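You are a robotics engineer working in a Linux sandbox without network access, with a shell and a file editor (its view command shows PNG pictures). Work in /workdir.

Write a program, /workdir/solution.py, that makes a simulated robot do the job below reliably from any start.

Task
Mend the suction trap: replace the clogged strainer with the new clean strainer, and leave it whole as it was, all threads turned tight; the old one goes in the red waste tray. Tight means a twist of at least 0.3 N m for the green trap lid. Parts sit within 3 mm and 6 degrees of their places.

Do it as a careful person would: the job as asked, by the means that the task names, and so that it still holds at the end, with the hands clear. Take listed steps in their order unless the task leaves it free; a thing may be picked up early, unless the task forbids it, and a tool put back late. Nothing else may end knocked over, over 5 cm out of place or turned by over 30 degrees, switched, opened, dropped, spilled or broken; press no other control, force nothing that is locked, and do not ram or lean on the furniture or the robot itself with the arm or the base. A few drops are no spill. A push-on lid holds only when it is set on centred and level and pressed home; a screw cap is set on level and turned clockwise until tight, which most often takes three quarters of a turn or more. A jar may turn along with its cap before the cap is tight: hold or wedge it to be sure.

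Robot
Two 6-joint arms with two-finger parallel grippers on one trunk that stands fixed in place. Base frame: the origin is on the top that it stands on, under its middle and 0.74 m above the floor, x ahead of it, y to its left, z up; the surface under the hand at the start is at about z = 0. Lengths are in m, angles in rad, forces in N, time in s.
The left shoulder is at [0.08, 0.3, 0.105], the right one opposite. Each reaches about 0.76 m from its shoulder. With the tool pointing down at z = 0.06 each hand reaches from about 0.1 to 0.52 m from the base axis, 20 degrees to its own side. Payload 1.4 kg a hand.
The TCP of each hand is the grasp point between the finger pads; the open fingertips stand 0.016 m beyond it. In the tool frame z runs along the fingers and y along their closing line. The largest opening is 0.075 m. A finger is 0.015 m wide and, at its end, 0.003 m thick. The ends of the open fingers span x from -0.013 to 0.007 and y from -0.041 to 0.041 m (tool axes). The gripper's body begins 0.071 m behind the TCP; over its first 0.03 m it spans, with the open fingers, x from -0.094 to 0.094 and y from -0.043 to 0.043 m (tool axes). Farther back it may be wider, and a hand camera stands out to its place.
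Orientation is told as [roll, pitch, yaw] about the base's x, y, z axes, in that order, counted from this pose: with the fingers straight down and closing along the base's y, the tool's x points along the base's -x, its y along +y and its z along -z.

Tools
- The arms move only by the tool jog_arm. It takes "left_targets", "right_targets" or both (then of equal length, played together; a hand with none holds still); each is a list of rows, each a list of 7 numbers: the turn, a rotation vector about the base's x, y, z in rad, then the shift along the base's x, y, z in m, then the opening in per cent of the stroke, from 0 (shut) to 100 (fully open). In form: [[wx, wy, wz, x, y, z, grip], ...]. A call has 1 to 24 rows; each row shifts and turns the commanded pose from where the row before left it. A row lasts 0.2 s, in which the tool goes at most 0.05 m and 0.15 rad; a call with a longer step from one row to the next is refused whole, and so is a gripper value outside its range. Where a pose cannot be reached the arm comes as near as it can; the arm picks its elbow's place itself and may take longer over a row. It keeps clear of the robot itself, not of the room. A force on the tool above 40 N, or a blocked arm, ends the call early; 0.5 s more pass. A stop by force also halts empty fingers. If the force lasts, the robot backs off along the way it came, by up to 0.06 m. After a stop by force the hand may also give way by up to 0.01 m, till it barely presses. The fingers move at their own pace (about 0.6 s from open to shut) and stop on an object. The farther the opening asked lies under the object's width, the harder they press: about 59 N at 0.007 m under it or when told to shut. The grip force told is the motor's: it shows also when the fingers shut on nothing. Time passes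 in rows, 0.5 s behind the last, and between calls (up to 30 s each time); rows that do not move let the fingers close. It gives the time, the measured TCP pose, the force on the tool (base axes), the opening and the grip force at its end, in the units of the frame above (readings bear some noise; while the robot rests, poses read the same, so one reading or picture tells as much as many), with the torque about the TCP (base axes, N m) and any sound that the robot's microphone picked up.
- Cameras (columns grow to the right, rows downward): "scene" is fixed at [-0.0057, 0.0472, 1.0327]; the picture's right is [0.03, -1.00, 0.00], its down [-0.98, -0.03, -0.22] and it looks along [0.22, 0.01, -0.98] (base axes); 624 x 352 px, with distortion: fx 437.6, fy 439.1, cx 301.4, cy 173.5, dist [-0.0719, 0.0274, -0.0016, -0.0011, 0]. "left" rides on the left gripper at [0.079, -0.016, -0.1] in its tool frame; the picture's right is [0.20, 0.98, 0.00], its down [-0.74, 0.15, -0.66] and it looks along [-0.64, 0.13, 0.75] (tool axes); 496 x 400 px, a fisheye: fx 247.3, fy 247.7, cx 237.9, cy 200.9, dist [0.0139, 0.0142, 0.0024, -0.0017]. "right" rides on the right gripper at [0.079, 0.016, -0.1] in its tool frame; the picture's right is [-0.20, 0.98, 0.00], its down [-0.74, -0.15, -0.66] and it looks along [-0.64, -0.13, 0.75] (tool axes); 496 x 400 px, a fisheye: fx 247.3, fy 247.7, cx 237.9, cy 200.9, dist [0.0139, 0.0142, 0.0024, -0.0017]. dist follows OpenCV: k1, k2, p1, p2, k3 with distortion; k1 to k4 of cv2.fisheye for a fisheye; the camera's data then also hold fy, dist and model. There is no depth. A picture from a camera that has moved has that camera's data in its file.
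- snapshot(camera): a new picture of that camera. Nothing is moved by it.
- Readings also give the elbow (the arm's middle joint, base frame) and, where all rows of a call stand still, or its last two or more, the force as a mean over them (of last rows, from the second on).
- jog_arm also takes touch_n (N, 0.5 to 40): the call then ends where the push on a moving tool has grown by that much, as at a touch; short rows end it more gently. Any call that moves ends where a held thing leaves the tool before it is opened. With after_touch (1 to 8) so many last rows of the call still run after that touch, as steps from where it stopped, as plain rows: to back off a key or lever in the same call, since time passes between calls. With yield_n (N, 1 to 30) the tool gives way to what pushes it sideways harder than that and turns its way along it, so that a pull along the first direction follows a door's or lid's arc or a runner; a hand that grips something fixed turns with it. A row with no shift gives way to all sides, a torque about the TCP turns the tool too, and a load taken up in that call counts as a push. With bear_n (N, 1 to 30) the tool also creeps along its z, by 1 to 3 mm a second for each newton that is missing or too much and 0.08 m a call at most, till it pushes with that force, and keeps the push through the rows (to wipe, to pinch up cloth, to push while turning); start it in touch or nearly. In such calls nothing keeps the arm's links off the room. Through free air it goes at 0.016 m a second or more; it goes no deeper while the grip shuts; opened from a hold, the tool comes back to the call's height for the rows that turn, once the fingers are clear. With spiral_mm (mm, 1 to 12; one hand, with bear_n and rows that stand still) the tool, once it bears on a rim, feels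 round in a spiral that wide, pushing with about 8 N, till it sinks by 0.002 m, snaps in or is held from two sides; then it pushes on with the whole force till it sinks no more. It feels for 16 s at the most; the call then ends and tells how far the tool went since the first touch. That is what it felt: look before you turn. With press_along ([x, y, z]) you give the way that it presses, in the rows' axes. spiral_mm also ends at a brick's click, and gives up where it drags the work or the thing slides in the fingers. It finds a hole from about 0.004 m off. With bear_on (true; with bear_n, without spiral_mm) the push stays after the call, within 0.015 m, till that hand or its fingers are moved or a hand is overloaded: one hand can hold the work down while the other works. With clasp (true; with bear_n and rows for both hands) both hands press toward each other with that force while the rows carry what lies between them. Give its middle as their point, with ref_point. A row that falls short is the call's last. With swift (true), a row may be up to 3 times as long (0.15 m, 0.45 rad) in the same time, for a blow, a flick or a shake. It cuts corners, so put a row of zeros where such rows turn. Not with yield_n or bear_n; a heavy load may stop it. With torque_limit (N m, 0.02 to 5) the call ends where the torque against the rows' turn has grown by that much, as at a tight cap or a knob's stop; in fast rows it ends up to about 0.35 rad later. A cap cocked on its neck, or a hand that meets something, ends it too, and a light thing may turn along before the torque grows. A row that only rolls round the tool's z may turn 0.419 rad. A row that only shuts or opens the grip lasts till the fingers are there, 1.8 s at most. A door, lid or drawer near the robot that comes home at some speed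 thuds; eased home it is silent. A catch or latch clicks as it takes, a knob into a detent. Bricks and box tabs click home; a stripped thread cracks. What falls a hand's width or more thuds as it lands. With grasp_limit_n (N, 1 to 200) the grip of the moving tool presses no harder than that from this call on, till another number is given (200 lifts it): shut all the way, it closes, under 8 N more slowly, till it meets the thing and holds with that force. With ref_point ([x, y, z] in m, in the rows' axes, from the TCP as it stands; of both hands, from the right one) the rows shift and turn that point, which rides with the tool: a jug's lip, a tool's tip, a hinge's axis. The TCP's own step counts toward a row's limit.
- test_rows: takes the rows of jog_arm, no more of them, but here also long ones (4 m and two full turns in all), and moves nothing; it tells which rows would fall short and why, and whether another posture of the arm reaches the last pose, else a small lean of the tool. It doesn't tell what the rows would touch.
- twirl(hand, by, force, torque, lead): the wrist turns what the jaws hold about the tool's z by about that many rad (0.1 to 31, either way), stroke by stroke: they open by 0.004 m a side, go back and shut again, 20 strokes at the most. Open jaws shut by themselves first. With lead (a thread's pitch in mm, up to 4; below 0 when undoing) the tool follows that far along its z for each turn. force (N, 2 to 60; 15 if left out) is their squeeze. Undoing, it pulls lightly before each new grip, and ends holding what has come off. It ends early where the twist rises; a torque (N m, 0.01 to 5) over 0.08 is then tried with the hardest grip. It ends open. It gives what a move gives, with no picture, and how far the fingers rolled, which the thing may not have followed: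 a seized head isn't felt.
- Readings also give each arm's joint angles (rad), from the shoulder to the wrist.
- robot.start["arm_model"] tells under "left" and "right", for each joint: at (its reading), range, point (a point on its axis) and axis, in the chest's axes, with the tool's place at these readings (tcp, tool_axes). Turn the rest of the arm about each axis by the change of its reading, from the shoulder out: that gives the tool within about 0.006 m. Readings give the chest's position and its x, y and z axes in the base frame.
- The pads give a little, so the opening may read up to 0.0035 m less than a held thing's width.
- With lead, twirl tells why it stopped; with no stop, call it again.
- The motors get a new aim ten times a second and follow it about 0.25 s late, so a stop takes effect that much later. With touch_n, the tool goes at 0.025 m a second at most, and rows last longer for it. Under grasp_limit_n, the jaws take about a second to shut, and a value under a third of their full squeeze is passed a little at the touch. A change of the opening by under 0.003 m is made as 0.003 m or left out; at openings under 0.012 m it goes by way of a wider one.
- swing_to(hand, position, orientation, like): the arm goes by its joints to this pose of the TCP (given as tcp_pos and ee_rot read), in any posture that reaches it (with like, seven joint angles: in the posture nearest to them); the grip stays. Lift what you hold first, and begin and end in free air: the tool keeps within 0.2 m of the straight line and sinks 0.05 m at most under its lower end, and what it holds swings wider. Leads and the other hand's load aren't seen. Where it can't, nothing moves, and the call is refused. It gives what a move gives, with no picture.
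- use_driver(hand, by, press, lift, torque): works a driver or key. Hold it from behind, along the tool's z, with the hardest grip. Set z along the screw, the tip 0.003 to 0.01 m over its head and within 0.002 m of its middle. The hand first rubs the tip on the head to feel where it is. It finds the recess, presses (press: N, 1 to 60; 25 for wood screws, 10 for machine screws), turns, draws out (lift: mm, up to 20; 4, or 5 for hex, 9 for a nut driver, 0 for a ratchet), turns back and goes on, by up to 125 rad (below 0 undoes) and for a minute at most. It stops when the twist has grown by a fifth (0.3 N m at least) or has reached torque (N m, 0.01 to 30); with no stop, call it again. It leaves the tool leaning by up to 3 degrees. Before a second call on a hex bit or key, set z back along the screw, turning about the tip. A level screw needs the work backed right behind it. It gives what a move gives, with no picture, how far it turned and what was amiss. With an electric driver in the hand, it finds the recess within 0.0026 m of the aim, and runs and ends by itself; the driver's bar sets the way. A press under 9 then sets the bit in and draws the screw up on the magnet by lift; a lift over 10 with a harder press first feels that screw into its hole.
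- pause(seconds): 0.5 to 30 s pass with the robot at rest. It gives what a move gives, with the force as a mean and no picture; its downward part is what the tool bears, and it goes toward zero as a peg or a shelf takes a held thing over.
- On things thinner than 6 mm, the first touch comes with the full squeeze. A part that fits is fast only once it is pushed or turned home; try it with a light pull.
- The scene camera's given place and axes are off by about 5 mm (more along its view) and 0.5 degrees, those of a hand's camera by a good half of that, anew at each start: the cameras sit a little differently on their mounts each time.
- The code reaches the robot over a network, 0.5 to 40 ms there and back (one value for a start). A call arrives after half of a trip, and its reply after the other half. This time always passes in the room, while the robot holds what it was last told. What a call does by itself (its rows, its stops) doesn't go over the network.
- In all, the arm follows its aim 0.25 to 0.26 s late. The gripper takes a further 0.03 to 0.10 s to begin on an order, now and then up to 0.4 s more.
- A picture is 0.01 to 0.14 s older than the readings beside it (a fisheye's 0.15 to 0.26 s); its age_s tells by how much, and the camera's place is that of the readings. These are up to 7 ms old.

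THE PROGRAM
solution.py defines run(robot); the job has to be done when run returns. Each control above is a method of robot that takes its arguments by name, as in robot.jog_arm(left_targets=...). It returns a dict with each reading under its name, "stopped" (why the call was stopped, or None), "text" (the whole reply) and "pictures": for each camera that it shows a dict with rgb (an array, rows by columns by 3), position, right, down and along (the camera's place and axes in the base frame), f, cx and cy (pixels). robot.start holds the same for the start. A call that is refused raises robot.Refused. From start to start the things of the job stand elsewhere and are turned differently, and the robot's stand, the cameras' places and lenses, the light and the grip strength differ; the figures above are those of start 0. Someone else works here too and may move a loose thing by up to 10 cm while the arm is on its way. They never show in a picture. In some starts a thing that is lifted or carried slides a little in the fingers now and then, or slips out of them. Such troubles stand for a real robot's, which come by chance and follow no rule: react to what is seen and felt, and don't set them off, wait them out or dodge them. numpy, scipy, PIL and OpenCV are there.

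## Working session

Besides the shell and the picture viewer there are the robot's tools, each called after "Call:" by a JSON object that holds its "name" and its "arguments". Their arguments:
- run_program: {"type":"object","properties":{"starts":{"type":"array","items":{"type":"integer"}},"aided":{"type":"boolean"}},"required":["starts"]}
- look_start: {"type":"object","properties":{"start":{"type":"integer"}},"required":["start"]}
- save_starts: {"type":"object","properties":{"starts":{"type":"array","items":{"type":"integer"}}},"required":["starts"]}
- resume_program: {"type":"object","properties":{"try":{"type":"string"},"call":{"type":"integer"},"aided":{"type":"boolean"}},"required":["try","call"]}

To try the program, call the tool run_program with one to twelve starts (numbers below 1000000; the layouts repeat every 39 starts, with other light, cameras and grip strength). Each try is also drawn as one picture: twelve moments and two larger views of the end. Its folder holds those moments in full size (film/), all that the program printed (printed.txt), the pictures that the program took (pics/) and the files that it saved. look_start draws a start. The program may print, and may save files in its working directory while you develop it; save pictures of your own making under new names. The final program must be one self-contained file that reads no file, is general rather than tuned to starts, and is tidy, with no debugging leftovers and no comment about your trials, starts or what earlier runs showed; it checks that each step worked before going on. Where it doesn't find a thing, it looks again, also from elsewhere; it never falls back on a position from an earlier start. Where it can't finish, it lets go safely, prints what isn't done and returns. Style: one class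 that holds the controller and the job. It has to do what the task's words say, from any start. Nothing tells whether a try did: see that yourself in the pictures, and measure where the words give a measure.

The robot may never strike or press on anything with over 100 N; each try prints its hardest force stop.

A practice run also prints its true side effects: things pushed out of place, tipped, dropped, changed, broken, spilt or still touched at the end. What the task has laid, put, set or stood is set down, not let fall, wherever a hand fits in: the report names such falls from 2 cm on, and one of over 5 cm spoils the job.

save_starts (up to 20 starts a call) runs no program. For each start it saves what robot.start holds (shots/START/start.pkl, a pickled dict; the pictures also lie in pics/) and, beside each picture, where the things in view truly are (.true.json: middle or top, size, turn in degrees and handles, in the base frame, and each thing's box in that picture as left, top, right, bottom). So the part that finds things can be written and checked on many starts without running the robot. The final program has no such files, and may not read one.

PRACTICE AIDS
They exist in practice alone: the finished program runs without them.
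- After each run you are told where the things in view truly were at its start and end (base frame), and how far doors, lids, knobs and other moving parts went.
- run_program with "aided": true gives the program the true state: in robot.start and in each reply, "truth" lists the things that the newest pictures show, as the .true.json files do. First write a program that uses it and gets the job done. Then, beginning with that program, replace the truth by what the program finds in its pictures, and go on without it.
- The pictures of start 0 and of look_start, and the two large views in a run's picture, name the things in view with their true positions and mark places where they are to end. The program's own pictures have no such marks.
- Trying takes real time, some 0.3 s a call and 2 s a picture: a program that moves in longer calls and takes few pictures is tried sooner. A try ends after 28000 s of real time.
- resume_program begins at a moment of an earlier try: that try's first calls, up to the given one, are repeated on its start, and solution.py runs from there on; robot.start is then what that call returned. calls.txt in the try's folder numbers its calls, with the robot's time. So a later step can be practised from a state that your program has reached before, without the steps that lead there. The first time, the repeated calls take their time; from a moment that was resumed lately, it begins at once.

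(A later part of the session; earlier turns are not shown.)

```bash
cd /workdir && cat src/f_control.py
```

```text
# ---------------------------------------------------------------- the controller and the job

CELL = 0.005
CELLS = np.stack(np.meshgrid(np.arange(-0.2, 0.8, CELL), np.arange(-0.9, 0.9, CELL), indexing='ij'), -1)
FRICTION = np.array([0.007, 0.018, 0.018, 0.013, 0.012, 0.010])
BACKLASH = np.array([0.0025, 0.0015, 0.0008, 0.0003, 0.002, 0.0005])
LEANS = np.radians([0, 6, 12, 18, 24, 30, 36])
STROKE = 0.075
TIGHT = 0.55


class TrapMender:
    """Keeps track of the arms and the things, moves the arms, and does the job with them.

    A step that has not worked raises RuntimeError; the step above it looks again and tries anew."""

    def __init__(self, robot):
        self.robot = robot
        self.arms = [self.new_arm(side) for side in ('left', 'right')]
        self.read(robot.start)
        self.standing = {}
        self.fitted = {name: frame((0, 0, THINGS[name].seat)) for name in (OLD, BAFFLE, LID)}
        self.seen_bare = np.zeros(CELLS.shape[:2], bool)
        self.table_colours = {}

    # ------------------------------------------------------------ the arms' state

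    def new_arm(self, side):
        """What is known of an arm. Its 'errors' are 6 joint offsets, 6 of the camera's mount, and the trap's place."""
        start = self.robot.start
        read = frame(start[side + '_tcp_pos'],
                     Rotation.from_euler('xyz', start[side + '_ee_rot']).as_matrix() @ TOOL_DOWN)
        deviations = [0.03, 0.012, 0.012, 0.04, 0.03, 0.04] + [0.003] * 3 + [0.004] * 3 + [0.1, 0.1, 1]
        return Record(side=side, geometry=arm_geometry(start['arm_model'][side], np.array(start['chest position'])),
                      mount=inverse(read) @ camera_pose(start['pictures'][side]),
                      errors=np.zeros(15), doubt=np.diag(deviations) ** 2, calibrated=False, mounted=0,
                      command=read, in_step=False, heading=np.zeros(6),
                      lag=np.c_[np.zeros(6), FRICTION], lag_doubt=np.tile(np.diag([0.008, 0.004]) ** 2, (6, 1, 1)),
                      opening=100.0, load=None, hold=None)

    def read(self, reply):
        for arm in self.arms:
            arm.joints = np.array(reply[arm.side + '_joint angles'], float)[JOINTS]
            arm.width = float(reply[arm.side + '_width'])
            arm.twist = float(reply[arm.side + '_moment'][2])

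    def tool(self, arm, errors=None):
        """Where the tool truly is."""
        errors = arm.errors if errors is None else errors
        return forward(arm.geometry, arm.joints + errors[:6] - BACKLASH * arm.heading)[0]

    def camera(self, arm, errors=None):
        errors = arm.errors if errors is None else errors
        return self.tool(arm, errors) @ stepped(arm.mount, errors[6:12])

    def solve(self, arm, pose, margin=0.04):
        """The true joint angles for a tool pose, or None if it is out of reach."""
        joints = backward(arm.geometry, pose)
        return joints if joints is not None and self.joint_margin(arm, joints) > margin else None

    def joint_margin(self, arm, joints):
        low, high = arm.geometry.limits.T + arm.errors[:6]
        return min(np.min(joints - low), np.min(high - joints))

    def calibrate(self, arm, predict, seen, doubt):
        """Kalman update of the arm's errors from a pose that its camera has measured."""
        errors = arm.errors
        for _ in range(2):
            expected = predict(errors)
            rates = np.array([gap(expected, predict(errors + step)) for step in 1e-5 * np.eye(15)]).T / 1e-5
            gain = arm.doubt @ rates.T @ np.linalg.inv(rates @ arm.doubt @ rates.T + doubt)
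            errors = arm.errors + gain @ (gap(expected, seen) + rates @ (errors - arm.errors))
        arm.errors, arm.doubt = errors, arm.doubt - gain @ rates @ arm.doubt

    # ------------------------------------------------------------ moving

    def send(self, arm, rows, **options):
        """Play rows of (shift, turn), and tell whether they ran to their end."""
        for first in range(0, len(rows), 24):
            targets = [[*map(float, row[3:]), *map(float, row[:3]), arm.opening] for row in rows[first:first + 24]]
            reply = self.robot.jog_arm(**{arm.side + '_targets': targets}, **options)
            self.read(reply)
            if reply['stopped']:
                arm.in_step = False
                arm.command = forward(arm.geometry, arm.joints + arm.lag[:, 0])[0]
                return False
            for row in rows[first:first + 24]:
                arm.command = stepped(arm.command, row)
        return True

    def get_in_step(self, arm):
        """Make the commanded pose known again, which it isn't at first and after a stop."""
        pose = forward(arm.geometry, np.clip(arm.joints + arm.lag[:, 0], *(arm.geometry.limits + [0.01, -0.01]).T))[0]
        angles = Rotation.from_matrix(pose[:3, :3] @ TOOL_DOWN).as_euler('xyz')
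        try:
            self.read(self.robot.swing_to(hand=arm.side, position=pose[:3, 3].tolist(), orientation=angles.tolist()))
        except self.robot.Refused:
            return
        arm.command, arm.in_step = pose, True

    def play(self, arm, path, pace=1.0, free=True):
        """Follow true joint angles, leading each joint by as much as its friction makes it lag."""
        path = np.array([arm.joints + arm.errors[:6] - BACKLASH * arm.heading, *path])
        poses = [forward(arm.geometry, joints)[0] for joints in path]
        effort = np.cumsum([0] + [1e-6 + self.row_share(gap(a, b)) for a, b in zip(poses, poses[1:])])
        count = int(effort[-1] * 2.0 / pace) + 1
        marks = effort[-1] * np.sin(np.linspace(0, np.pi / 2, count + 1)[1:])
        command, rows, anchor, push = arm.command, [], path[0].copy(), np.zeros(6)
        for joints in np.array([np.interp(marks, effort, angles) for angles in path.T]).T:
            going = np.abs(joints - anchor) > 0.0015
            push[going], anchor[going] = np.sign(joints - anchor)[going], joints[going]
            arm.heading = np.where(push, push, arm.heading)
            aim = joints - arm.errors[:6] + BACKLASH * arm.heading + arm.lag[:, 0] + push * arm.lag[:, 1]
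            aim = np.clip(aim, *(arm.geometry.limits + [0.003, -0.003]).T)
            target = forward(arm.geometry, aim)[0]
            step = gap(command, target)
            pieces = int(self.row_share(step)) + 1
            rows += [step / pieces] * pieces
            command = target
        if not self.send(arm, rows + [np.zeros(6)] * 2):
            raise RuntimeError(f'the {arm.side} arm was stopped')
        if free:
            self.learn_lag(arm, aim - arm.joints, push, np.abs(path - path[0]).max())

    @staticmethod
    def row_share(step):
        return max(np.linalg.norm(step[:3]) / 0.048, np.linalg.norm(step[3:]) / 0.145)

    @staticmethod
    def learn_lag(arm, lag, push, travel):
        """Kalman update of each moved joint's sag and friction."""
        arm.lag_doubt += np.diag([0.0012 + 0.004 * min(travel, 1), 0.001]) ** 2
        for k in np.flatnonzero(push):
            rates = np.array([1, push[k]])
            gain = arm.lag_doubt[k] @ rates / (rates @ arm.lag_doubt[k] @ rates + 0.0015 ** 2)
            arm.lag[k] += gain * np.clip(lag[k] - rates @ arm.lag[k], -0.02, 0.02)
            arm.lag_doubt[k] -= np.outer(gain, rates @ arm.lag_doubt[k])
        arm.lag[:, 1] = np.clip(arm.lag[:, 1], 0.3 * FRICTION, 2 * FRICTION)

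    def follow(self, arm, poses, pace=0.5, free=True):
        path = [self.solve(arm, pose, 0.0) for pose in poses]
        if any(joints is None for joints in path):
            raise RuntimeError(f'the {arm.side} arm does not reach')
        self.play(arm, path, pace, free)

    def straight(self, arm, goal, pace=0.3, free=True):
        start = self.tool(arm)
        step = gap(start, goal)
        count = int(5 * self.row_share(step)) + 1
        self.follow(arm, [stepped(start, step * k / count) for k in range(1, count + 1)], pace, free)

    def settle(self, arm, goal, within=0.0008):
        """Go to a near pose in free air, and correct until the tool, or the foot of its load, is there."""
        point = arm.hold[:3, 3] if arm.load else np.zeros(3)
        for _ in range(5):
            pose = self.tool(arm)
            miss = carry(goal, point) - carry(pose, point)
            if np.linalg.norm(miss * [1, 1, 0.6]) < within and np.linalg.norm(gap(pose, goal)[3:]) < 12 * within:
                return
            self.straight(arm, goal)

    def relax(self, arm):
        """Stop pressing on whatever the tool touches."""
        self.play(arm, [arm.joints + arm.errors[:6] - BACKLASH * arm.heading], free=False)

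    def set_opening(self, arm, width, **options):
        arm.opening = float(np.clip(100 * width / STROKE, 0, 100))
        for _ in range(3):
            before = arm.width
            self.send(arm, [np.zeros(6)] * 2, **options)
            if abs(arm.width - width) < 0.003 or abs(arm.width - before) < 0.001:
                break

    # ------------------------------------------------------------ finding a way

    def chart(self, arm, without=()):
        """Heights over the table. What was never seen bare counts as a steep heap of something."""
        heights, explained = np.zeros(CELLS.shape[:2], np.float32), self.seen_bare.copy()
        for name in THINGS:
            pose = self.pose_of(name)
            if pose is None or any(other.load == name for other in self.arms):
                continue
            local = np.abs((CELLS - pose[:2, 3]) @ upright((0, 0, 0), yaw_of(pose))[:2, :2])
            distance, thing = np.linalg.norm(local, axis=2), THINGS[name]
            if name == TRAP:
                parts = [(np.all(local < [0.085, 0.07], 2), 0.018), (np.all(local < [0.071, 0.012], 2), 0.074),
                         (distance < thing.radius, thing.height)]
            elif name == TRAY:
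                parts = [(np.all(local < 0.06, 2), thing.height)]
            else:
                points = carry(pose, part_points(name))
                parts = [(distance_to_segment(CELLS, pose[:2, 3], carry(pose, thing.height * UP)[:2]) < thing.radius,
                          points[:, 2].max())]
            for area, height in parts:
                explained |= cv2.dilate(area.astype(np.uint8), np.ones((9, 9))) > 0
                if name not in without:
                    heights[area] = np.maximum(heights[area], height)
        heights[np.linalg.norm(CELLS, axis=2) < 0.05] = 1
        for other in self.arms:
            from_base = np.linalg.norm(CELLS - other.geometry.points[0, :2], axis=2)
            heights[from_base < 0.05] = 0.13
            explained |= from_base < 0.11
            if other is not arm:
                pose, places = forward(other.geometry, other.joints + other.errors[:6])
                links = [*places, carry(pose, (-0.05, 0, -0.08)), carry(pose, (0.07, 0, -0.1))]
                for start, end in zip(links, links[1:]):
                    heights[distance_to_segment(CELLS, start[:2], end[:2]) < 0.06] = 1
        unknown = CELL * cv2.distanceTransform((~explained).astype(np.uint8), cv2.DIST_L2, 3)
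        heights = cv2.dilate(heights, cv2.getStructuringElement(cv2.MORPH_ELLIPSE, (7, 7)))
        return np.maximum(heights, np.minimum(2.7 * unknown, 0.27))

    def clearance(self, arm, joints, heights, points):
        """How far points on the tool, and the wrist, stay off the things and off the arm itself."""
        pose, places = forward(arm.geometry, joints)
        points = carry(pose, points)
        own = distance_to_segment(points, places[1], places[2]).min() - 0.04
        around = np.array([(0.03, 0, -0.03), (-0.03, 0, -0.03), (0, 0.03, -0.03), (0, -0.03, -0.03)])
        points = np.vstack([points, (places[2:, None] + around).reshape(-1, 3)])
        cells = np.clip(np.round((points[:, :2] - CELLS[0, 0]) / CELL).astype(int), 0, np.array(heights.shape) - 1)
        return min(own, np.min(points[:, 2] - heights[cells[:, 0], cells[:, 1]]))

    def lifted(self, arm, pose, height, pull):
        """Joint angles with the tool raised to a height and drawn in, leaning outward as far as that needs."""
        outward = unit((pose[:3, 3] - arm.geometry.points[0]) * [1, 1, 0])
        for lean in np.arange(0, 0.6, 0.08):
            step = np.r_[max(height - pose[2, 3], 0) * UP - pull * outward, lean * np.cross(outward, UP)]
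            joints = self.solve(arm, stepped(pose, step))
            if joints is not None:
                return joints
        return None

    def travel(self, arm, goal):
        """Go through free air to a pose, by the shortest of some ways that clears everything."""
        if not arm.in_step:
            self.get_in_step(arm)
        start, heights = self.tool(arm), self.chart(arm)
        points = hand_points(arm.width)
        if arm.load:
            points = np.vstack([points, carry(arm.hold, part_points(arm.load))])
        first, last = arm.joints + arm.errors[:6], self.solve(arm, goal, 0.01)
        if last is None:
            raise RuntimeError(f'the {arm.side} arm does not reach')
        ways = [[]]
        for height in (0.09, 0.13, 0.16, 0.18, 0.2, 0.225, 0.25):
            up, down = (self.lifted(arm, pose, height, 0) for pose in (start, goal))
            ways += [[up], [down], [up, down]]
            for pull in (0.06, 0.13):
                inner = [self.lifted(arm, pose, height, pull) for pose in (start, goal)]
                ways += [[up, *inner, down], [inner[0]], [inner[1]]]
        ways = [np.array([first, *way, last]) for way in ways if all(joints is not None for joints in way)]
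        best = Record(cost=np.inf)
        for length, k in sorted((np.abs(np.diff(way, axis=0)).max(1).sum(), k) for k, way in enumerate(ways)):
            if length > best.cost:
                break
            path = np.vstack([np.linspace(a, b, int(np.abs(b - a).max() / 0.04) + 2)[1:]
                              for a, b in zip(ways[k], ways[k][1:])])
            room = np.array([self.clearance(arm, joints, heights, points) for joints in path])
            cost = length + np.sum(np.maximum(0.022 - room, 0) * 15 + np.maximum(0.006 - room, 0) * 200)
            if cost < best.cost:
                best = Record(cost=cost, path=path, room=room)
        self.play(arm, best.path)

    def site(self, arm, name, kind, point):
        """A place where a part is taken or left, with the free way that it needs above it."""
        part = THINGS[name]
        rise = max(part.entry - part.seat + 0.014, 0.045) if kind == TRAP else 0.05
        without = (name, TRAP, *self.fitted) if kind == TRAP else (name, kind)
        return Record(point=np.array(point), rise=rise, heights=self.chart(arm, without))

    def stance(self, arm, hold, site, width):
        """The best yaw, with its cost, for a part that is held so to go down onto a site."""
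        radial = np.arctan2(*(site.point - arm.geometry.points[0])[1::-1])
        points, best = hand_points(width), Record(cost=np.inf)
        for turn in sorted(np.radians(np.arange(-120, 121, 15)), key=abs):
            cost, low = 0.15 * turn ** 2, upright(site.point, radial + turn) @ inverse(hold)
            for pose in (raised(low, site.rise), low):
                joints = self.solve(arm, pose, 0.05) if cost < best.cost else None
                if joints is None:
                    break
                room = self.clearance(arm, joints, site.heights, points[points[:, 2] < -0.02])
                cost += 8 * max(0.12 - self.joint_margin(arm, joints), 0)
                cost += 20 * max(0.025 - room, 0) + 200 * max(0.005 - room, 0)
            else:
                if cost < best.cost:
                    best = Record(cost=cost, yaw=radial + turn, pose=low)
        return best

    def withdraw(self, arm, heading=None):
        """Draw an arm in and up, by default out to its own side."""
        base = arm.geometry.points[0]
        heading = 0.5 * np.sign(base[1]) if heading is None else heading
        self.travel(arm, upright(base * [1, 1, 0], heading) @ frame((0.22, 0, 0)) @ leaning(0.19, 0.22))

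    # ------------------------------------------------------------ seeing

    def pose_of(self, name):
        for arm in self.arms:
            if arm.load == name:
                return self.tool(arm) @ arm.hold
        if name in self.fitted:
            return self.standing[TRAP] @ self.fitted[name] if TRAP in self.standing else None
        return self.standing.get(name)

    def surroundings(self, view, without=()):
        """All that may hide a thing in a picture, as shapes with their poses in the camera."""
        back, scene = inverse(view.pose), []
        for arm in [view.arm] if view.arm else self.arms:
            scene.append((gripper_shape(arm.width), back @ self.tool(arm)))
            if not view.arm:
                places = forward(arm.geometry, arm.joints + arm.errors[:6])[1]
                links = [*places[:4], carry(self.tool(arm), (-0.04, 0, -0.1)), self.camera(arm)[:3, 3]]
                scene.append(([rod(start, end, 0.035) for start, end in zip(links, links[1:])], back))
        for name in THINGS:
            pose = self.pose_of(name)
            if pose is not None and name not in without:
                scene.append((THINGS[name].shape, back @ pose))
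        return scene

    def look(self, arm=None):
        """A new picture from an arm's camera or, without an arm, from the scene camera."""
        camera = arm.side if arm else 'scene'
        picture = self.robot.snapshot(camera=camera)['pictures'][camera]
        view = make_view(picture, self.camera(arm) if arm else camera_pose(picture), self.table_colours.get(camera))
        view.arm = arm
        self.table_colours.setdefault(camera, view.table)
        if arm and arm.mounted < 4 and not arm.load and arm.opening:
            self.check_mount(view)
        spots = np.dstack([CELLS, np.zeros(CELLS.shape[:2])])
        pixels = project(view, carry(inverse(view.pose), spots))
        bare = in_picture(view, pixels) & (sample(cv2.erode(cv2.blur(view.bare, (5, 5)), np.ones((3, 3))), pixels) > 0.7)
        if arm:
            bare &= np.linalg.norm(spots - view.pose[:3, 3], axis=2) < (0.45 if arm.calibrated else 0.25)
        self.seen_bare |= bare
        return view

    def check_mount(self, view):
        """Learn from the fingers in the picture how the camera sits on the hand."""
        arm = view.arm

        def predict(errors):
            return inverse(stepped(arm.mount, errors[6:12]))

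        result = fit(view, gripper_shape(arm.width), predict(arm.errors), uncertainty(0.003, 0.005), (), (16, 10, 6, 5))
        if result.share > 0.7:
            self.calibrate(arm, predict, result.pose, result.doubt + uncertainty(0.0004, 0.002))
            arm.mounted += 1
            view.pose = self.camera(arm)

    def blur_of(self, view):
        """How far a camera may be from where it is thought to be: a shift and a turn."""
        if not view.arm:
            return 0.008, 0.012
        return (0.0025, 0.012) if view.arm.calibrated else (0.008, 0.05)

    def measure(self, view, name, pose, shift, turn, reaches=(14, 8, 4, 3), shape=None, without=()):
        """Fit a thing near a pose in the base frame that is known to within a shift and a turn."""
        back = inverse(view.pose)
        result = examine(view, shape or THINGS[name].shape, back @ pose, uncertainty(shift, turn, back[:3, :3]),
                         self.surroundings(view, (name, *without)), reaches)
        if result:
            result.place = view.pose @ result.pose
        return result

    def see_trap(self, view, with_lid=True):
        """Measure the trap, wherever in the picture it stands, and calibrate the arm on it."""
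        shift, turn = self.blur_of(view)
        shape, result = THINGS[TRAP].shape, None
        lid = [LID] if with_lid and LID in self.fitted else []
        if lid:
            shape = shape + moved(THINGS[LID].shape, self.fitted[LID])
        doubt = (0.008, 0.008, 2 * shift), (2 * turn, 2 * turn, 0.08)
        if TRAP in self.standing:
            without = tuple(self.fitted) if lid else ()
            for half in (0,) if view.arm and view.arm.calibrated else (0, np.pi):
                guess = self.standing[TRAP] @ frame(turn=(0, 0, half))
                other = self.measure(view, TRAP, guess, *doubt, (24, 14, 8, 4, 3), shape, without)
                if other and (not result or other.share > result.share):
                    result = other
        if not result or result.share < 0.65:
            if not lid:
                shape = shape + [solid for name, pose in self.fitted.items() for solid in moved(THINGS[name].shape, pose)]
            hidden = covered(view, self.surroundings(view, (TRAP, *self.fitted)))
            for guess in trap_guesses(view, hidden):
                other = self.measure(view, TRAP, guess, *doubt, (20, 12, 6, 4, 3), shape, tuple(self.fitted))
                if other and other.region.bare > 0.35 and other.share > (result.share + 0.02 if result else 0.5):
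                    result = other
        if not result or result.region.sight < (0.15 if view.arm and view.arm.calibrated else 0.45):
            return False
        known = self.standing.get(TRAP)
        seen = upright(result.place[:3, 3] * [1, 1, 0], yaw_of(result.place))
        if view.arm:
            self.calibrate_on_trap(view, result, seen, known)
        elif known is None or self.differs(known, seen, 0.02, 0.15):
            self.standing[TRAP] = seen
        return True

    @staticmethod
    def differs(pose, other, shift, turn=np.inf):
        step = gap(pose, other)
        return np.linalg.norm(step[:3]) > shift or np.linalg.norm(step[3:]) > turn

    def calibrate_on_trap(self, view, result, seen, known):
        arm = view.arm

        def trap(errors):
            return upright((*errors[12:14], 0), errors[14])

        shift, turn = self.blur_of(view)
        if known is None or self.differs(known, seen, 2 * shift + 0.015 * (not arm.calibrated), 3 * turn):
            self.forget_trap(arm, seen, 0.05, 0.3)
        elif self.differs(known, trap(arm.errors), 1e-6, 1e-6):
            self.forget_trap(arm, known, 0.007, 0.04)
        arm.doubt += np.diag([0.0007] * 6 + [0] * 6 + [0.0003, 0.0003, 0.002]) ** 2
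        self.calibrate(arm, lambda errors: inverse(self.camera(arm, errors)) @ trap(errors), result.pose,
                       result.doubt + uncertainty(0.0004, 0.002))
        arm.calibrated = True
        self.standing[TRAP], view.pose = trap(arm.errors), self.camera(arm)

    @staticmethod
    def forget_trap(arm, pose, shift, turn):
        arm.errors[12:] = *pose[:2, 3], yaw_of(pose)
        arm.doubt[12:], arm.doubt[:, 12:] = 0, 0
        arm.doubt[12:, 12:] = np.diag([shift, shift, turn]) ** 2

    def see(self, view, name):
        """Measure a thing where it should be, else wherever it stands in the picture."""
        if name == TRAP:
            return self.see_trap(view)
        if name in self.fitted:
            return self.see_trap(view) and (name == LID or self.see_fitted(view, name))
        shift, turn = self.blur_of(view)
        doubt = (0.012, 0.012, shift), (turn, turn, 0.3 if name == TRAY else 0.001)
        results = []
        if name in self.standing:
            results.append(self.measure(view, name, self.standing[name], *doubt))
        if not any(result and result.share > 0.7 for result in results):
            for pixel in patches(view, name, covered(view, self.surroundings(view, (name,)))):
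                point = on_level(view, pixel, THINGS[name].middle) * [1, 1, 0]
                for yaw in (0, 0.52, 1.05) if name == TRAY else (0,):
                    result = self.measure(view, name, upright(point, yaw), *doubt, (20, 12, 6, 4, 3))
                    if result and result.region.bare > 0.35:
                        results.append(result)
        results = [result for result in results if result and result.region.sight > 0.25]
        if not results:
            return False
        place = max(results, key=lambda result: result.score).place
        self.standing[name] = upright(place[:3, 3] * [1, 1, view.arm is not None], yaw_of(place))
        return True

    def see_fitted(self, view, name):
        """Measure how a part sits in the trap."""
        result = self.measure(view, name, self.pose_of(name), (0.002, 0.002, 0.004), (0.03, 0.03, 0.001), (10, 6, 4, 3))
        if result:
            self.fitted[name] = inverse(self.standing[TRAP]) @ result.place
        return bool(result)

    def see_load(self, view):
        """Measure how the held part sits in the fingers."""
        arm = view.arm
        tool, part = self.tool(arm), THINGS[arm.load]
        middle = frame((0, 0, part.grip))
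        shape = moved(part.shape, inverse(middle))
        back = inverse(view.pose)
        doubt = uncertainty((0.004, 0.0007, 0.004), (0.015, 0.12, 0.015), (back @ tool)[:3, :3])
        others, best = self.surroundings(view, (arm.load,)), None
        for slide, swing in ((0, 0), (0.008, 0), (0, 0.25), (0, -0.25), (0.008, 0.25), (0.008, -0.25)):
            guess = back @ tool @ frame((0, 0, slide), (0, swing, 0)) @ arm.hold @ middle
            result = examine(view, shape, guess, doubt, others, (16, 10, 6, 4, 3))
            if result and (not best or result.share > best.share + 0.03):
                best = result
            if best and best.share > 0.75:
                break
        if best:
            arm.hold = inverse(back @ tool) @ best.pose @ inverse(middle)
        return bool(best)

    def find(self, name):
        """Look for a thing from above, and then with either hand from all around."""
        if self.see(self.look(), name):
            return
        for arm in self.arms:
            side = np.sign(arm.geometry.points[0, 1])
            for heading in side * np.array([-0.5, 0.2, 0.9, 1.5, -0.9, 0.5]):
                self.withdraw(arm, heading)
                if self.see(self.look(arm), name) or self.see(self.look(), name):
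                    if arm is not self.arms[0]:
                        self.withdraw(arm)
                    return
        raise RuntimeError(f'the {name} is not to be seen')
```

```bash
cd /workdir && cat src/g_job.py; cat devwrap.py; cat replay.py; cat dev.py; cat mk.sh
```

```text
    # ------------------------------------------------------------ planning a move

    def target(self, name, kind):
        """Where a part's foot is to be set in the trap or in the tray."""
        height = THINGS[name].seat + THREAD_LENGTH * (name == LID) if kind == TRAP else 0.004
        return self.standing[kind][:3, 3] * [1, 1, 0] + height * UP

    def parking_spots(self, name, near):
        """Roomy spots of bare table for a part, the best first."""
        bare = self.seen_bare & (self.chart(self.arms[0], (name,)) < 0.001)
        room = CELL * cv2.distanceTransform(bare.astype(np.uint8), cv2.DIST_L2, 5) - THINGS[name].radius
        reach = np.min([np.linalg.norm(CELLS - arm.geometry.points[0, :2], axis=2) for arm in self.arms], 0)
        cost = np.linalg.norm(CELLS - near[:2], axis=2) + 5 * np.maximum(0.04 - room, 0) + 2 * np.maximum(0.2 - reach, 0)
        cost[(room < 0.003) | (reach > 0.46) | (CELLS[..., 0] < 0.03)] = np.inf
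        spots = []
        while len(spots) < 10 and np.isfinite(cost.min()):
            cell = np.unravel_index(cost.argmin(), cost.shape)
            spots.append((np.r_[CELLS[cell], 0], 4 * cost[cell]))
            cost[np.linalg.norm(CELLS - CELLS[cell], axis=2) < 0.05] = np.inf
        return spots

    def stances(self, name, kind, points):
        """For each of some points, the best stance of each arm with each lean of the tool."""
        part, table = THINGS[name], [{} for _ in points]
        for number, arm in enumerate(self.arms):
            site = self.site(arm, name, kind, points[0])
            for row, point in zip(table, points):
                site.point = point
                for lean in LEANS:
                    row[number, lean] = self.stance(arm, inverse(leaning(part.grip, lean)), site, part.handle + 0.026)
        return table

    def plan_move(self, name, kind):
        """Choose the arm and the grip that bring a part to a place, or else to a spot on its way there."""
        origin = self.pose_of(name)[:3, 3]
        source = self.stances(name, TRAP if name in self.fitted else TABLE, [origin])[0]

        def cheapest(here, there):
            costs = {key: here[key].cost + there[key].cost + key[1] + 1.5 * key[0] for key in here}
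            key = min(costs, key=costs.get)
            return Record(cost=costs[key], arm=self.arms[key[0]], lean=key[1], stance=here[key])

        plans, near, last = [], origin, None
        if kind != TABLE:
            point = self.target(name, kind)
            last = self.stances(name, kind, [point])[0]
            plans.append(Record(**vars(cheapest(source, last)), kind=kind, point=point))
            near = (origin + point) / 2
        spots = self.parking_spots(name, near) if not plans or plans[0].cost > 3 else []
        if spots:
            for (point, cost), there in zip(spots, self.stances(name, TABLE, [point for point, _ in spots])):
                plans.append(Record(**vars(cheapest(source, there)), kind=TABLE, point=point))
                plans[-1].cost += cost + (cheapest(there, last).cost if last else 0)
        best = min(plans, key=lambda plan: plan.cost, default=None)
        if not best or not np.isfinite(best.cost):
            raise RuntimeError(f'there is no way to bring the {name} to the {kind}')
        return best

    # ------------------------------------------------------------ taking and leaving parts

    def grip_pose(self, name, yaw, lean):
        return upright(carry(self.pose_of(name), THINGS[name].grip * UP), yaw) @ leaning(0, lean)

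    def hover(self, name):
        """How far over its grip the tool has to be for the fingertips to clear a part."""
        return THINGS[name].height - THINGS[name].grip + 0.038

    def close_in(self, arm, name, yaw, lean):
        """Bring the open fingers around a part's handle, looking at it from above and again from there."""
        self.set_opening(arm, THINGS[name].handle + 0.026)
        planned = self.grip_pose(name, yaw, lean)
        self.travel(arm, raised(planned, self.hover(name)))
        if not self.see(self.look(arm), name):
            raise RuntimeError(f'the {name} is not where it was')
        pose = self.grip_pose(name, yaw, lean)
        if self.differs(planned, pose, 0.03):
            raise RuntimeError(f'the {name} has moved')
        self.settle(arm, raised(pose, self.hover(name) - 0.012), 0.002)
        self.straight(arm, raised(pose, 0.002))
        self.centre_on(arm, name, yaw, lean)

    def centre_on(self, arm, name, yaw, lean):
        planned = self.grip_pose(name, yaw, lean)
        if not self.see(self.look(arm), name) or self.differs(planned, self.grip_pose(name, yaw, lean), 0.01):
            raise RuntimeError(f'the {name} is not between the fingers')
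        self.settle(arm, self.grip_pose(name, yaw, lean))

    def squeeze(self, arm, name):
        self.set_opening(arm, 0, grasp_limit_n=THINGS[name].squeeze)
        if abs(arm.width - THINGS[name].handle + 0.001) > 0.005:
            raise RuntimeError(f'the fingers have missed the {name}')

    def let_go(self, arm, name):
        self.relax(arm)
        self.set_opening(arm, THINGS[name].handle + 0.022)

    def take(self, name, plan):
        """Grip a part, lift it clear, and see how it sits in the fingers."""
        arm, part, in_trap = plan.arm, THINGS[name], name in self.fitted
        self.close_in(arm, name, plan.stance.yaw, plan.lean)
        self.squeeze(arm, name)
        foot, start = self.pose_of(name)[:3, 3], self.tool(arm)
        hold = inverse(start) @ upright(foot, yaw_of(start @ frame(turn=TOOL_DOWN)))
        hold[1, 3] -= carry(hold, part.grip * UP)[1]
        if in_trap:
            self.straight(arm, raised(start, 0.011), free=False)
            if self.tool(arm)[2, 3] < start[2, 3] + 0.006:
                self.straight(arm, start, free=False)
                self.let_go(arm, name)
                raise RuntimeError(f'the {name} is still fast')
        arm.load, arm.hold = name, hold
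        self.fitted.pop(name, None)
        self.standing.pop(name, None)
        self.straight(arm, raised(start, part.entry - foot[2] + 0.012 if in_trap else 0.03), free=False)
        if not self.see_load(self.look(arm)):
            raise RuntimeError(f'the {name} is not in the fingers')

    def sink(self, arm, low, height):
        """Lower the load to a height over its place, and tell how far above that it has stayed."""
        self.straight(arm, raised(low, height), free=False)
        return carry(self.tool(arm), arm.hold[:3, 3])[2] - carry(low, arm.hold[:3, 3])[2] - height

    def insert(self, arm, low):
        """Lower the load into the trap step by step; where it catches, try a little to one side."""
        name, part = arm.load, THINGS[arm.load]
        entry = part.entry - carry(low, arm.hold[:3, 3])[2]
        angles = np.arange(12) * 2.4
        for aside in [np.zeros(3), *(np.c_[np.cos(angles), np.sin(angles), 0 * angles].T * np.linspace(0.001, 0.003, 12)).T]:
            self.settle(arm, frame(aside) @ raised(low, entry + 0.004), 0.0006)
            if self.sink(arm, frame(aside) @ low, entry - 0.008) < 0.004:
                break
            self.straight(arm, raised(low, entry + 0.005), free=False)
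        else:
            raise RuntimeError(f'the {name} does not go in')
        for height in np.linspace(entry - 0.008, 0, int(entry / 0.014) + 2)[1:]:
            if self.sink(arm, low, height) > 0.006:
                raise RuntimeError(f'the {name} has caught on its way in')
        self.sink(arm, low, -0.004)

    def leave(self, arm, kind, point):
        """Carry the load to a place, set it down there, and look at it."""
        name = arm.load
        site = self.site(arm, name, kind, point)
        stance = self.stance(arm, arm.hold, site, arm.width)
        if not np.isfinite(stance.cost):
            raise RuntimeError(f'the {name} cannot be set down as it is held')
        self.travel(arm, raised(stance.pose, site.rise))
        low = stance.pose
        for _ in range(3):
            view = self.look(arm)
            if not self.see_load(view):
                raise RuntimeError(f'the {name} is not in the fingers')
            if kind != TABLE:
                if not self.see(view, kind):
                    raise RuntimeError(f'the {kind} is not where it was')
                point = self.target(name, kind)
            low, before = upright(point, stance.yaw) @ inverse(arm.hold), low
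            if self.differs(stance.pose, low, 0.03):
                raise RuntimeError(f'the {kind} has moved')
            if not self.differs(before, low, 0.0015 if kind == TRAP else 0.01, 0.02 if kind == TRAP else 0.1):
                break
            self.settle(arm, raised(low, site.rise - 0.006), 0.0015)
        if kind == TRAP:
            self.insert(arm, low)
        else:
            self.straight(arm, raised(low, 0.006))
            for depth in (0.005, 0.009, 0.013):
                if self.sink(arm, low, -depth) > 0.003:
                    break
        pose = self.pose_of(name)
        self.let_go(arm, name)
        arm.load = None
        if kind == TRAP:
            self.fitted[name] = inverse(self.standing[TRAP]) @ upright(pose[:3, 3], 0)
        else:
            self.standing[name] = upright(pose[:3, 3], 0)
        self.straight(arm, raised(self.tool(arm), self.hover(name)))
        if not self.see(self.look(arm), name):
            raise RuntimeError(f'the {name} is not where it was set down')

    def is_at(self, name, kind):
        if name in self.fitted:
            pose = self.fitted[name]
            return kind == TRAP and pose[2, 3] < self.target(name, TRAP)[2] + 0.004 and tilt_of(pose) < 0.1
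        if name not in self.standing:
            return False
        if kind == TRAY:
            return np.all(np.abs(carry(inverse(self.standing[TRAY]), self.standing[name][:3, 3])) < [0.032, 0.032, 0.012])
        return kind == TABLE

    def move(self, name, kind):
        """Bring a part to the trap, the tray or a free spot on the table."""
        for _ in range(8):
            if self.is_at(name, kind):
                return
            try:
                plan = self.plan_move(name, kind)
                self.take(name, plan)
                self.leave(plan.arm, plan.kind, plan.point)
            except RuntimeError as setback:
                print(f'Trying again: {setback}.')
                raise
        raise RuntimeError(f'the {name} could not be brought to the {kind}')

    # ------------------------------------------------------------ the thread

    def plan_stroke(self):
        """The arm, the lean and the range of yaws for the longest turn of the lid in one grip."""
        part, best = THINGS[LID], None
        points = hand_points(part.handle + 0.026)
        points = points[points[:, 2] < -0.02]
        for number, arm in enumerate(self.arms):
            site = self.site(arm, LID, TRAP, self.standing[TRAP][:3, 3] + part.seat * UP)
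            radial = np.arctan2(*(site.point - arm.geometry.points[0])[1::-1])
            yaws = radial + np.radians(np.arange(-100, 101, 10))
            for lean in LEANS[:5]:
                fine = []
                for yaw in yaws:
                    low = upright(site.point, yaw) @ leaning(part.grip, lean)
                    joints = [self.solve(arm, raised(low, height), 0.07) for height in (-0.004, 0.016)]
                    fine.append(all(j is not None and self.clearance(arm, j, site.heights, points) > 0.015 for j in joints))
                ends = np.flatnonzero(np.diff(np.r_[0, fine, 0])).reshape(-1, 2)
                for first, after in ends:
                    score = min(yaws[after - 1] - yaws[first], 2.6) - 3 * lean - number
                    if not best or score > best.score:
                        best = Record(score=score, arm=arm, lean=lean, low=yaws[first], high=yaws[after - 1])
        if not best or best.high - best.low < 0.5:
            raise RuntimeError('there is no room to turn the lid')
        return best

    def helix(self, start, first, last, press=0.0):
        """Tool poses that turn the gripped lid along its thread, counter-clockwise for positive angles."""
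        centre = self.standing[TRAP][:3, 3]
        return [raised(swung(start, centre, angle * UP), angle * THREAD_LEAD - press)
                for angle in np.linspace(first, last, int(abs(last - first) / 0.05) + 2)[1:]]

    def go_to_lid(self, stroke, yaw):
        """Bring the open fingers around the lid's knob and to the yaw where a stroke begins."""
        arm = stroke.arm
        if self.differs(self.tool(arm), self.grip_pose(LID, 0, 0), 0.012):
            site = self.site(arm, LID, TRAP, self.pose_of(LID)[:3, 3])
            stance = self.stance(arm, inverse(leaning(THINGS[LID].grip, stroke.lean)), site, STROKE)
            self.close_in(arm, LID, np.clip(getattr(stance, 'yaw', yaw), stroke.low, stroke.high), stroke.lean)
        if not arm.in_step:
            self.get_in_step(arm)
        now = yaw + wrapped(yaw_of(self.tool(arm) @ frame(turn=TOOL_DOWN)) - (stroke.low + stroke.high) / 2) \
            + (stroke.low + stroke.high) / 2 - yaw
        self.straight(arm, raised(self.grip_pose(LID, now, stroke.lean), 0.007))
        self.follow(arm, [raised(self.grip_pose(LID, angle, stroke.lean), 0.007)
                          for angle in np.linspace(now, yaw, int(abs(yaw - now) / 0.05) + 2)], 1.0)
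        self.centre_on(arm, LID, yaw, stroke.lean)

    def turned_since(self, arm, start):
        return wrapped(yaw_of(self.tool(arm) @ inverse(start)))

    def unscrew(self):
        """Turn the lid counter-clockwise over the length of its thread."""
        stroke, left = self.plan_stroke(), THREAD_LENGTH / THREAD_LEAD + 0.6
        arm = stroke.arm
        while left > 0.1:
            angle = min(stroke.high - stroke.low, left)
            self.go_to_lid(stroke, (stroke.low + stroke.high - angle) / 2)
            self.squeeze(arm, LID)
            start = self.tool(arm)
            self.follow(arm, self.helix(start, 0, angle), 0.7, free=False)
            angle += wrapped(self.turned_since(arm, start) - angle)
            left -= angle
            self.fitted[LID][2, 3] = min(self.fitted[LID][2, 3] + angle * THREAD_LEAD, self.target(LID, TRAP)[2])
            self.let_go(arm, LID)
        self.straight(arm, raised(self.tool(arm), 0.008))

    def screw_on(self):
        """Turn the lid clockwise, a little at a time, until it resists with the wanted twist."""
        stroke, total = self.plan_stroke(), 0.0
        arm = stroke.arm
        while total < 2 * THREAD_LENGTH / THREAD_LEAD:
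            self.go_to_lid(stroke, stroke.high)
            self.squeeze(arm, LID)
            start, angle, tight = self.tool(arm), 0.0, False
            while angle < stroke.high - stroke.low - 0.1 and not tight:
                step = 0.12 if arm.twist < 0.25 else 0.03
                self.follow(arm, self.helix(start, -angle, -angle - step, 0.003), free=False)
                angle += step
                tight = arm.twist > TIGHT
            angle += wrapped(-self.turned_since(arm, start) - angle)
            total += angle
            self.fitted[LID][2, 3] = max(self.fitted[LID][2, 3] - angle * THREAD_LEAD, THINGS[LID].seat)
            self.let_go(arm, LID)
            if tight:
                return
        raise RuntimeError('the lid does not come tight')

    # ------------------------------------------------------------ the job

    def survey(self):
        """Find the trap, the clean strainer and the tray, and calibrate the working arm on the trap."""
        for arm in (None, *self.arms):
            view = self.look(arm)
            for name in (TRAP, CLEAN, TRAY):
                if name not in self.standing:
                    self.see(view, name)
        for arm in self.arms:
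            self.get_in_step(arm)
            self.play(arm, [self.lifted(arm, self.tool(arm), 0.165, 0.01)])
            self.withdraw(arm)
        self.look()
        for name in (TRAP, CLEAN, TRAY):
            if name not in self.standing:
                self.find(name)
        arm = self.plan_stroke().arm
        for turn in (0, -0.8, 0.8):
            point = self.standing[TRAP][:3, 3]
            yaw = np.arctan2(*(point - arm.geometry.points[0])[1::-1]) + turn
            joints = self.lifted(arm, upright(point, yaw) @ frame((-0.03, 0, 0)) @ leaning(0.18, 0.1), 0.18, 0)
            if joints is not None and self.clearance(arm, joints, self.chart(arm), hand_points(STROKE)) > 0.015:
                self.travel(arm, forward(arm.geometry, joints)[0])
                self.see_trap(self.look(arm))

    def mend(self):
        self.survey()
        self.unscrew()
        self.move(LID, TABLE)
        self.move(BAFFLE, TABLE)
        self.move(OLD, TRAY)
        self.move(CLEAN, TRAP)
        self.move(BAFFLE, TRAP)
        self.move(LID, TRAP)
        self.screw_on()
        for arm in self.arms:
            self.straight(arm, raised(self.tool(arm), 0.008))
            self.withdraw(arm)


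def run(robot):
    TrapMender(robot).mend()


# ---- practice-only instrumentation
import pickle as _pk, time as _tm, traceback as _tb, copy as _cp
_LOG=[]; _ST=Record(truth={},clock=0,calls=0,depth=0,m=None,pics=0,reply=None)
_TN={TRAP:'suction trap',TRAY:'red waste tray',LID:'green trap lid',BAFFLE:'blue baffle',OLD:'clogged strainer',CLEAN:'clean strainer'}
def _v(x,k=1000,n=1): return '['+' '.join(f'{k*a:.{n}f}' for a in np.ravel(x))+']'
def _log(*a): _LOG.append(f'{_ST.calls:4d} {_ST.clock:6.1f} '+' '*_ST.depth+' '.join(str(x) for x in a))
class _Spy:
    def __init__(s,r): s._r=r; s.start=r.start; s.Refused=r.Refused
    def __getattr__(s,n):
        def f(**k):
            _ST.calls+=1
            try: o=getattr(s._r,n)(**k)
            except s.Refused as e: _log('REFUSED',n,str(e)[:200]); raise
            if n=='snapshot':
                _ST.truth={t['name']:t for t in o.get('truth',[]) if 'centre' in t}; _ST.pics+=1; _log('PIC',k['camera'])
            else:
                _ST.clock=o.get('clock',_ST.clock); _ST.reply=o
                ex=[l for l in o['text'].split('\n') if l and not l.startswith(('left_','right_','chest','clock')) and 'joints allow' not in l]
                if ex or o['stopped']: _log('TEXT',o['stopped'],[e[:160] for e in ex])
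            return o
        return f
def _true(name):
    t=_ST.truth.get(_TN[name])
    return None if t is None else np.array(t['centre'])
def _cmp(m,name):
    p=m.pose_of(name); t=_true(name)
    if p is None: return '-'
    c=carry(p,THINGS[name].height/2*UP); out='at '+_v(p[:3,3],1000,0)+f' tilt {np.degrees(tilt_of(p)):.1f}'
    if t is not None:
        out+=' err '+_v(c-t)+f" ttilt {_ST.truth[_TN[name]]['tilt']}"
        if name!=TRAP and _true(TRAP) is not None and TRAP in m.standing: out+=' rel '+_v(c-t-(m.standing[TRAP][:3,3]+.049*UP-_true(TRAP)))
        if name==TRAP: out+=f" yaw {np.degrees(yaw_of(p)):.1f}/{_ST.truth[_TN[name]]['yaw']}"
    return out
def _force(arm):
    o=_ST.reply; return 'F'+_v(o[arm.side+'_wrist_force'],1,0)+' M'+_v(o[arm.side+'_moment'],1,2) if o else ''
def _wrap(name,after=None,before=None):
    if not hasattr(TrapMender,name): return
    f=getattr(TrapMender,name)
    def g(m,*a,**k):
        _ST.m=m
        if before: _log(name,before(m,*a,**k)); _ST.depth+=1
        try: r=f(m,*a,**k)
        except RuntimeError as e:
            if before: _log('!!',name,e)
            raise
        finally:
            if before: _ST.depth-=1
        if after: _log(name,after(m,r,*a,**k))
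        return r
    setattr(TrapMender,name,g)
_names=lambda m,*a,**k:' '.join(x if isinstance(x,str) else getattr(x,'side','') for x in a if isinstance(x,(str,Record)))
for _n in('survey','unscrew','screw_on','move','take','leave','find','insert','recover','withdraw','set_upright'): _wrap(_n,before=_names)
_ex=examine
def examine(*a,**k):
    r=_ex(*a,**k); _ST.fits.append('x' if r is None else f'{r.share:.2f}/{r.region.match:.2f}/{r.region.sight:.2f}'); return r
_ST.fits=[]
def _fits():
    s=' '.join(_ST.fits); _ST.fits=[]; return s
_wrap('see_trap',lambda m,r,v,*a,**k:f'{r} {_fits()} '+_cmp(m,TRAP))
_wrap('see',lambda m,r,v,n:f'{n} {r} {_fits()} '+(_cmp(m,n) if n!=TRAP else ''))
_wrap('see_load',lambda m,r,v:f'{r} {_fits()} '+_cmp(m,v.arm.load)+' grip '+_v(carry(v.arm.hold,THINGS[v.arm.load].grip*UP))+' axis '+_v(v.arm.hold[:2,2],57.3))
_wrap('settle',lambda m,r,arm,goal,*a:_v(gap(m.tool(arm),goal)))
_wrap('travel',lambda m,r,arm,goal:arm.side+' to '+_v(goal[:3,3],1000,0)+' miss '+_v(gap(m.tool(arm),goal))+' room '+_v(getattr(_ST,'room',0)))
_wrap('sink',lambda m,r,arm,low,h:f'{1000*h:.0f} above {1000*r:.1f} xy '+_v((carry(m.tool(arm),arm.hold[:3,3])-carry(low,arm.hold[:3,3]))[:2])+' '+_force(arm))
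_wrap('squeeze',lambda m,r,arm,n:f'{arm.width} '+_force(arm)+' '+str(_ST.reply[arm.side+'_grasp_force']))
_wrap('plan_move',lambda m,r,*a:f'{r.arm.side} lean {np.degrees(r.lean):.0f} cost {r.cost:.2f} {r.kind} '+_v(r.point,1000,0))
_wrap('plan_stroke',lambda m,r,*a:f'{r.arm.side} lean {np.degrees(r.lean):.0f} {r.low:.2f} {r.high:.2f}')
_fo=TrapMender.follow
def _follow(m,arm,poses,pace=0.5,free=True):
    _fo(m,arm,poses,pace,free)
    import sys
    if sys._getframe(1).f_code.co_name not in('straight','go_to_lid'): _log('follow',f'yaw {yaw_of(m.tool(arm)@frame(turn=TOOL_DOWN)):.3f}',_v(gap(m.tool(arm),poses[-1])),_force(arm))
TrapMender.follow=_follow
_cl=TrapMender.play
def _play(m,arm,path,pace=1.0,free=True):
    import sys
    b=sys._getframe(1).f_locals.get('best')
    if b is not None and hasattr(b,'room'): _ST.room=[b.room[0],b.room.min(),b.room[-1]]
    return _cl(m,arm,path,pace,free)
TrapMender.play=_play
_lk=TrapMender.look
def _look(m,arm=None):
    import os; os.makedirs('st',exist_ok=True)
    _pk.dump({k:v for k,v in vars(m).items() if k!='robot'}|{'seen_bare':np.packbits(m.seen_bare)},open(f'st/{_ST.calls+1}.pkl','wb'))
    return _lk(m,arm)
TrapMender.look=_look
_run=run
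def run(robot):
    t=_tm.process_time()
    try: _run(_Spy(robot))
    except BaseException: e=_tb.format_exc(); _log(e); print(e[-300:])
    if _ST.m:
        for a in _ST.m.arms: _log(a.side,'errors',_v(a.errors),'lag',_v(a.lag.T))
    print('calls',_ST.calls,'pics',_ST.pics,'clock',_ST.clock,'cpu %.0f'%(_tm.process_time()-t))
    open('log.txt','w').write('\n'.join(_LOG)+'\n')
from dev import *
for f in sorted(glob.glob('/workdir/src/[f-z]_*.py')): pass
exec(''.join(open(f).read() for f in sorted(glob.glob('/workdir/src/[f-z]_*.py'))))
import os
class Fake:
    Refused=KeyError
    def snapshot(s,camera): return {'pictures':{camera:s.pic}}
def picfile(run,call):
    d=f'/workdir/runs/{run}'; calls=sorted(int(os.path.basename(x)[:-4]) for x in glob.glob(d+'/st/*.pkl'))
    pics=sorted(glob.glob(d+'/pics/*.png'),key=lambda x:int(os.path.basename(x).split('_')[0]))
    return pics[len(pics)-len(calls):][calls.index(call)]
def restore(run,call):
    d=f'/workdir/runs/{run}'; m=TrapMender.__new__(TrapMender); m.__dict__.update(pickle.load(open(f'{d}/st/{call}.pkl','rb')))
    m.seen_bare=np.unpackbits(m.seen_bare)[:CELLS[...,0].size].reshape(CELLS.shape[:2]).astype(bool)
    f=picfile(run,call); cam=f.split('_')[-1][:-4]; pic=json.load(open(f[:-4]+'.json')); pic['rgb']=cv2.imread(f)[...,::-1].copy()
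    m.robot=Fake(); m.robot.pic=pic
    arm={'left':m.arms[0],'right':m.arms[1],'scene':None}[cam]
    return m,m.look(arm)
FITS=[]; _fit=fit
def fit(*a,**k):
    r=_fit(*a,**k); FITS.append(r); return r
def shot(v,fits=None,pad=15):
    fits=fits or [max(FITS,key=lambda f:f.share)]; FITS.clear()
    im=cut(draw(v,fits),v,fits[0],pad).copy() if fits[0].edges is not None else draw(v,[]); cv2.putText(im,' '.join('%.2f'%f.share for f in fits),(5,25),0,.8,(0,255,255),2); return im
import pickle,glob,json,sys,time
def _load():
    import os
    for f in sorted(glob.glob('/workdir/src/[a-e]_*.py')): exec(compile(open(f).read(),f,'exec'),globals())
_load()
np.set_printoptions(precision=4,suppress=True,linewidth=160)
def campose(p):
    R=np.array([p['right'],p['down'],p['along']]).T; u,_,v=np.linalg.svd(R)
    return frame(p['position'],u@v)
def toolpose(o,h='left'): return frame(o[h+'_tcp_pos'],Rotation.from_euler('xyz',o[h+'_ee_rot']).as_matrix()@TOOL_DOWN)
def snaps(run,cam='left'):
    L=pickle.load(open(f'/workdir/runs/{run}/log.pkl','rb')); last=None; out=[]
    for l in L:
        if l[0]=='snap':
            if l[1]==cam: out.append(Record(pic=l[2]['pictures'][cam],read=last,truth={t['name']:t for t in l[2].get('truth',[]) if 'centre' in t}))
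        elif l[0]!='rec' and 'left_tcp_pos' in l[2]: last=l[2]
    return out
def draw(view,fits,S=3):
    im=cv2.resize(np.clip(view.rgb,0,255).astype(np.uint8)[...,::-1],None,fx=S,fy=S,interpolation=cv2.INTER_CUBIC)
    for f in fits:
        e=f.edges
        if e is None: continue
        px=project(view,carry(f.pose,e.own))
        for p,w,m,c in zip(px,e.weights,e.miss,e.crease):
            col=((255,255,0) if c else (255,0,255)) if w>.03 else (0,0,255)
            cv2.circle(im,tuple(((p+.5)*S*4-2).round().astype(int)),5,col,-1,cv2.LINE_AA,2)
    return im
def sheet(ims,cols=3,S=520,out='/workdir/viz/m.png'):
    ims=[cv2.resize(i,(S,int(S*i.shape[0]/i.shape[1])),interpolation=cv2.INTER_AREA) for i in ims]
    H=max(i.shape[0] for i in ims); ims=[cv2.copyMakeBorder(i,0,H-i.shape[0],0,0,0) for i in ims]
    while len(ims)%cols: ims.append(np.zeros_like(ims[0]))
    cv2.imwrite(out,np.vstack([np.hstack(ims[i:i+cols]) for i in range(0,len(ims),cols)]))
def cut(im,view,f,pad=12,S=3):
    px=project(view,carry(f.pose,f.edges.own)); c=(px.min(0)+px.max(0))/2; h=int(((px.max(0)-px.min(0)).max()/2+pad)*S); x,y=(c*S).astype(int)+900
    return cv2.copyMakeBorder(im,900,900,900,900,0)[y-h:y+h,x-h:x+h]
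#!/bin/bash
# mk.sh [dev] [extra file]
cd /workdir; cat src/[a-z]_*.py > solution.py
[ "$1" = dev ] && cat $2 devwrap.py </dev/null >> solution.py
python3 -c "import solution" && wc -l solution.py
```

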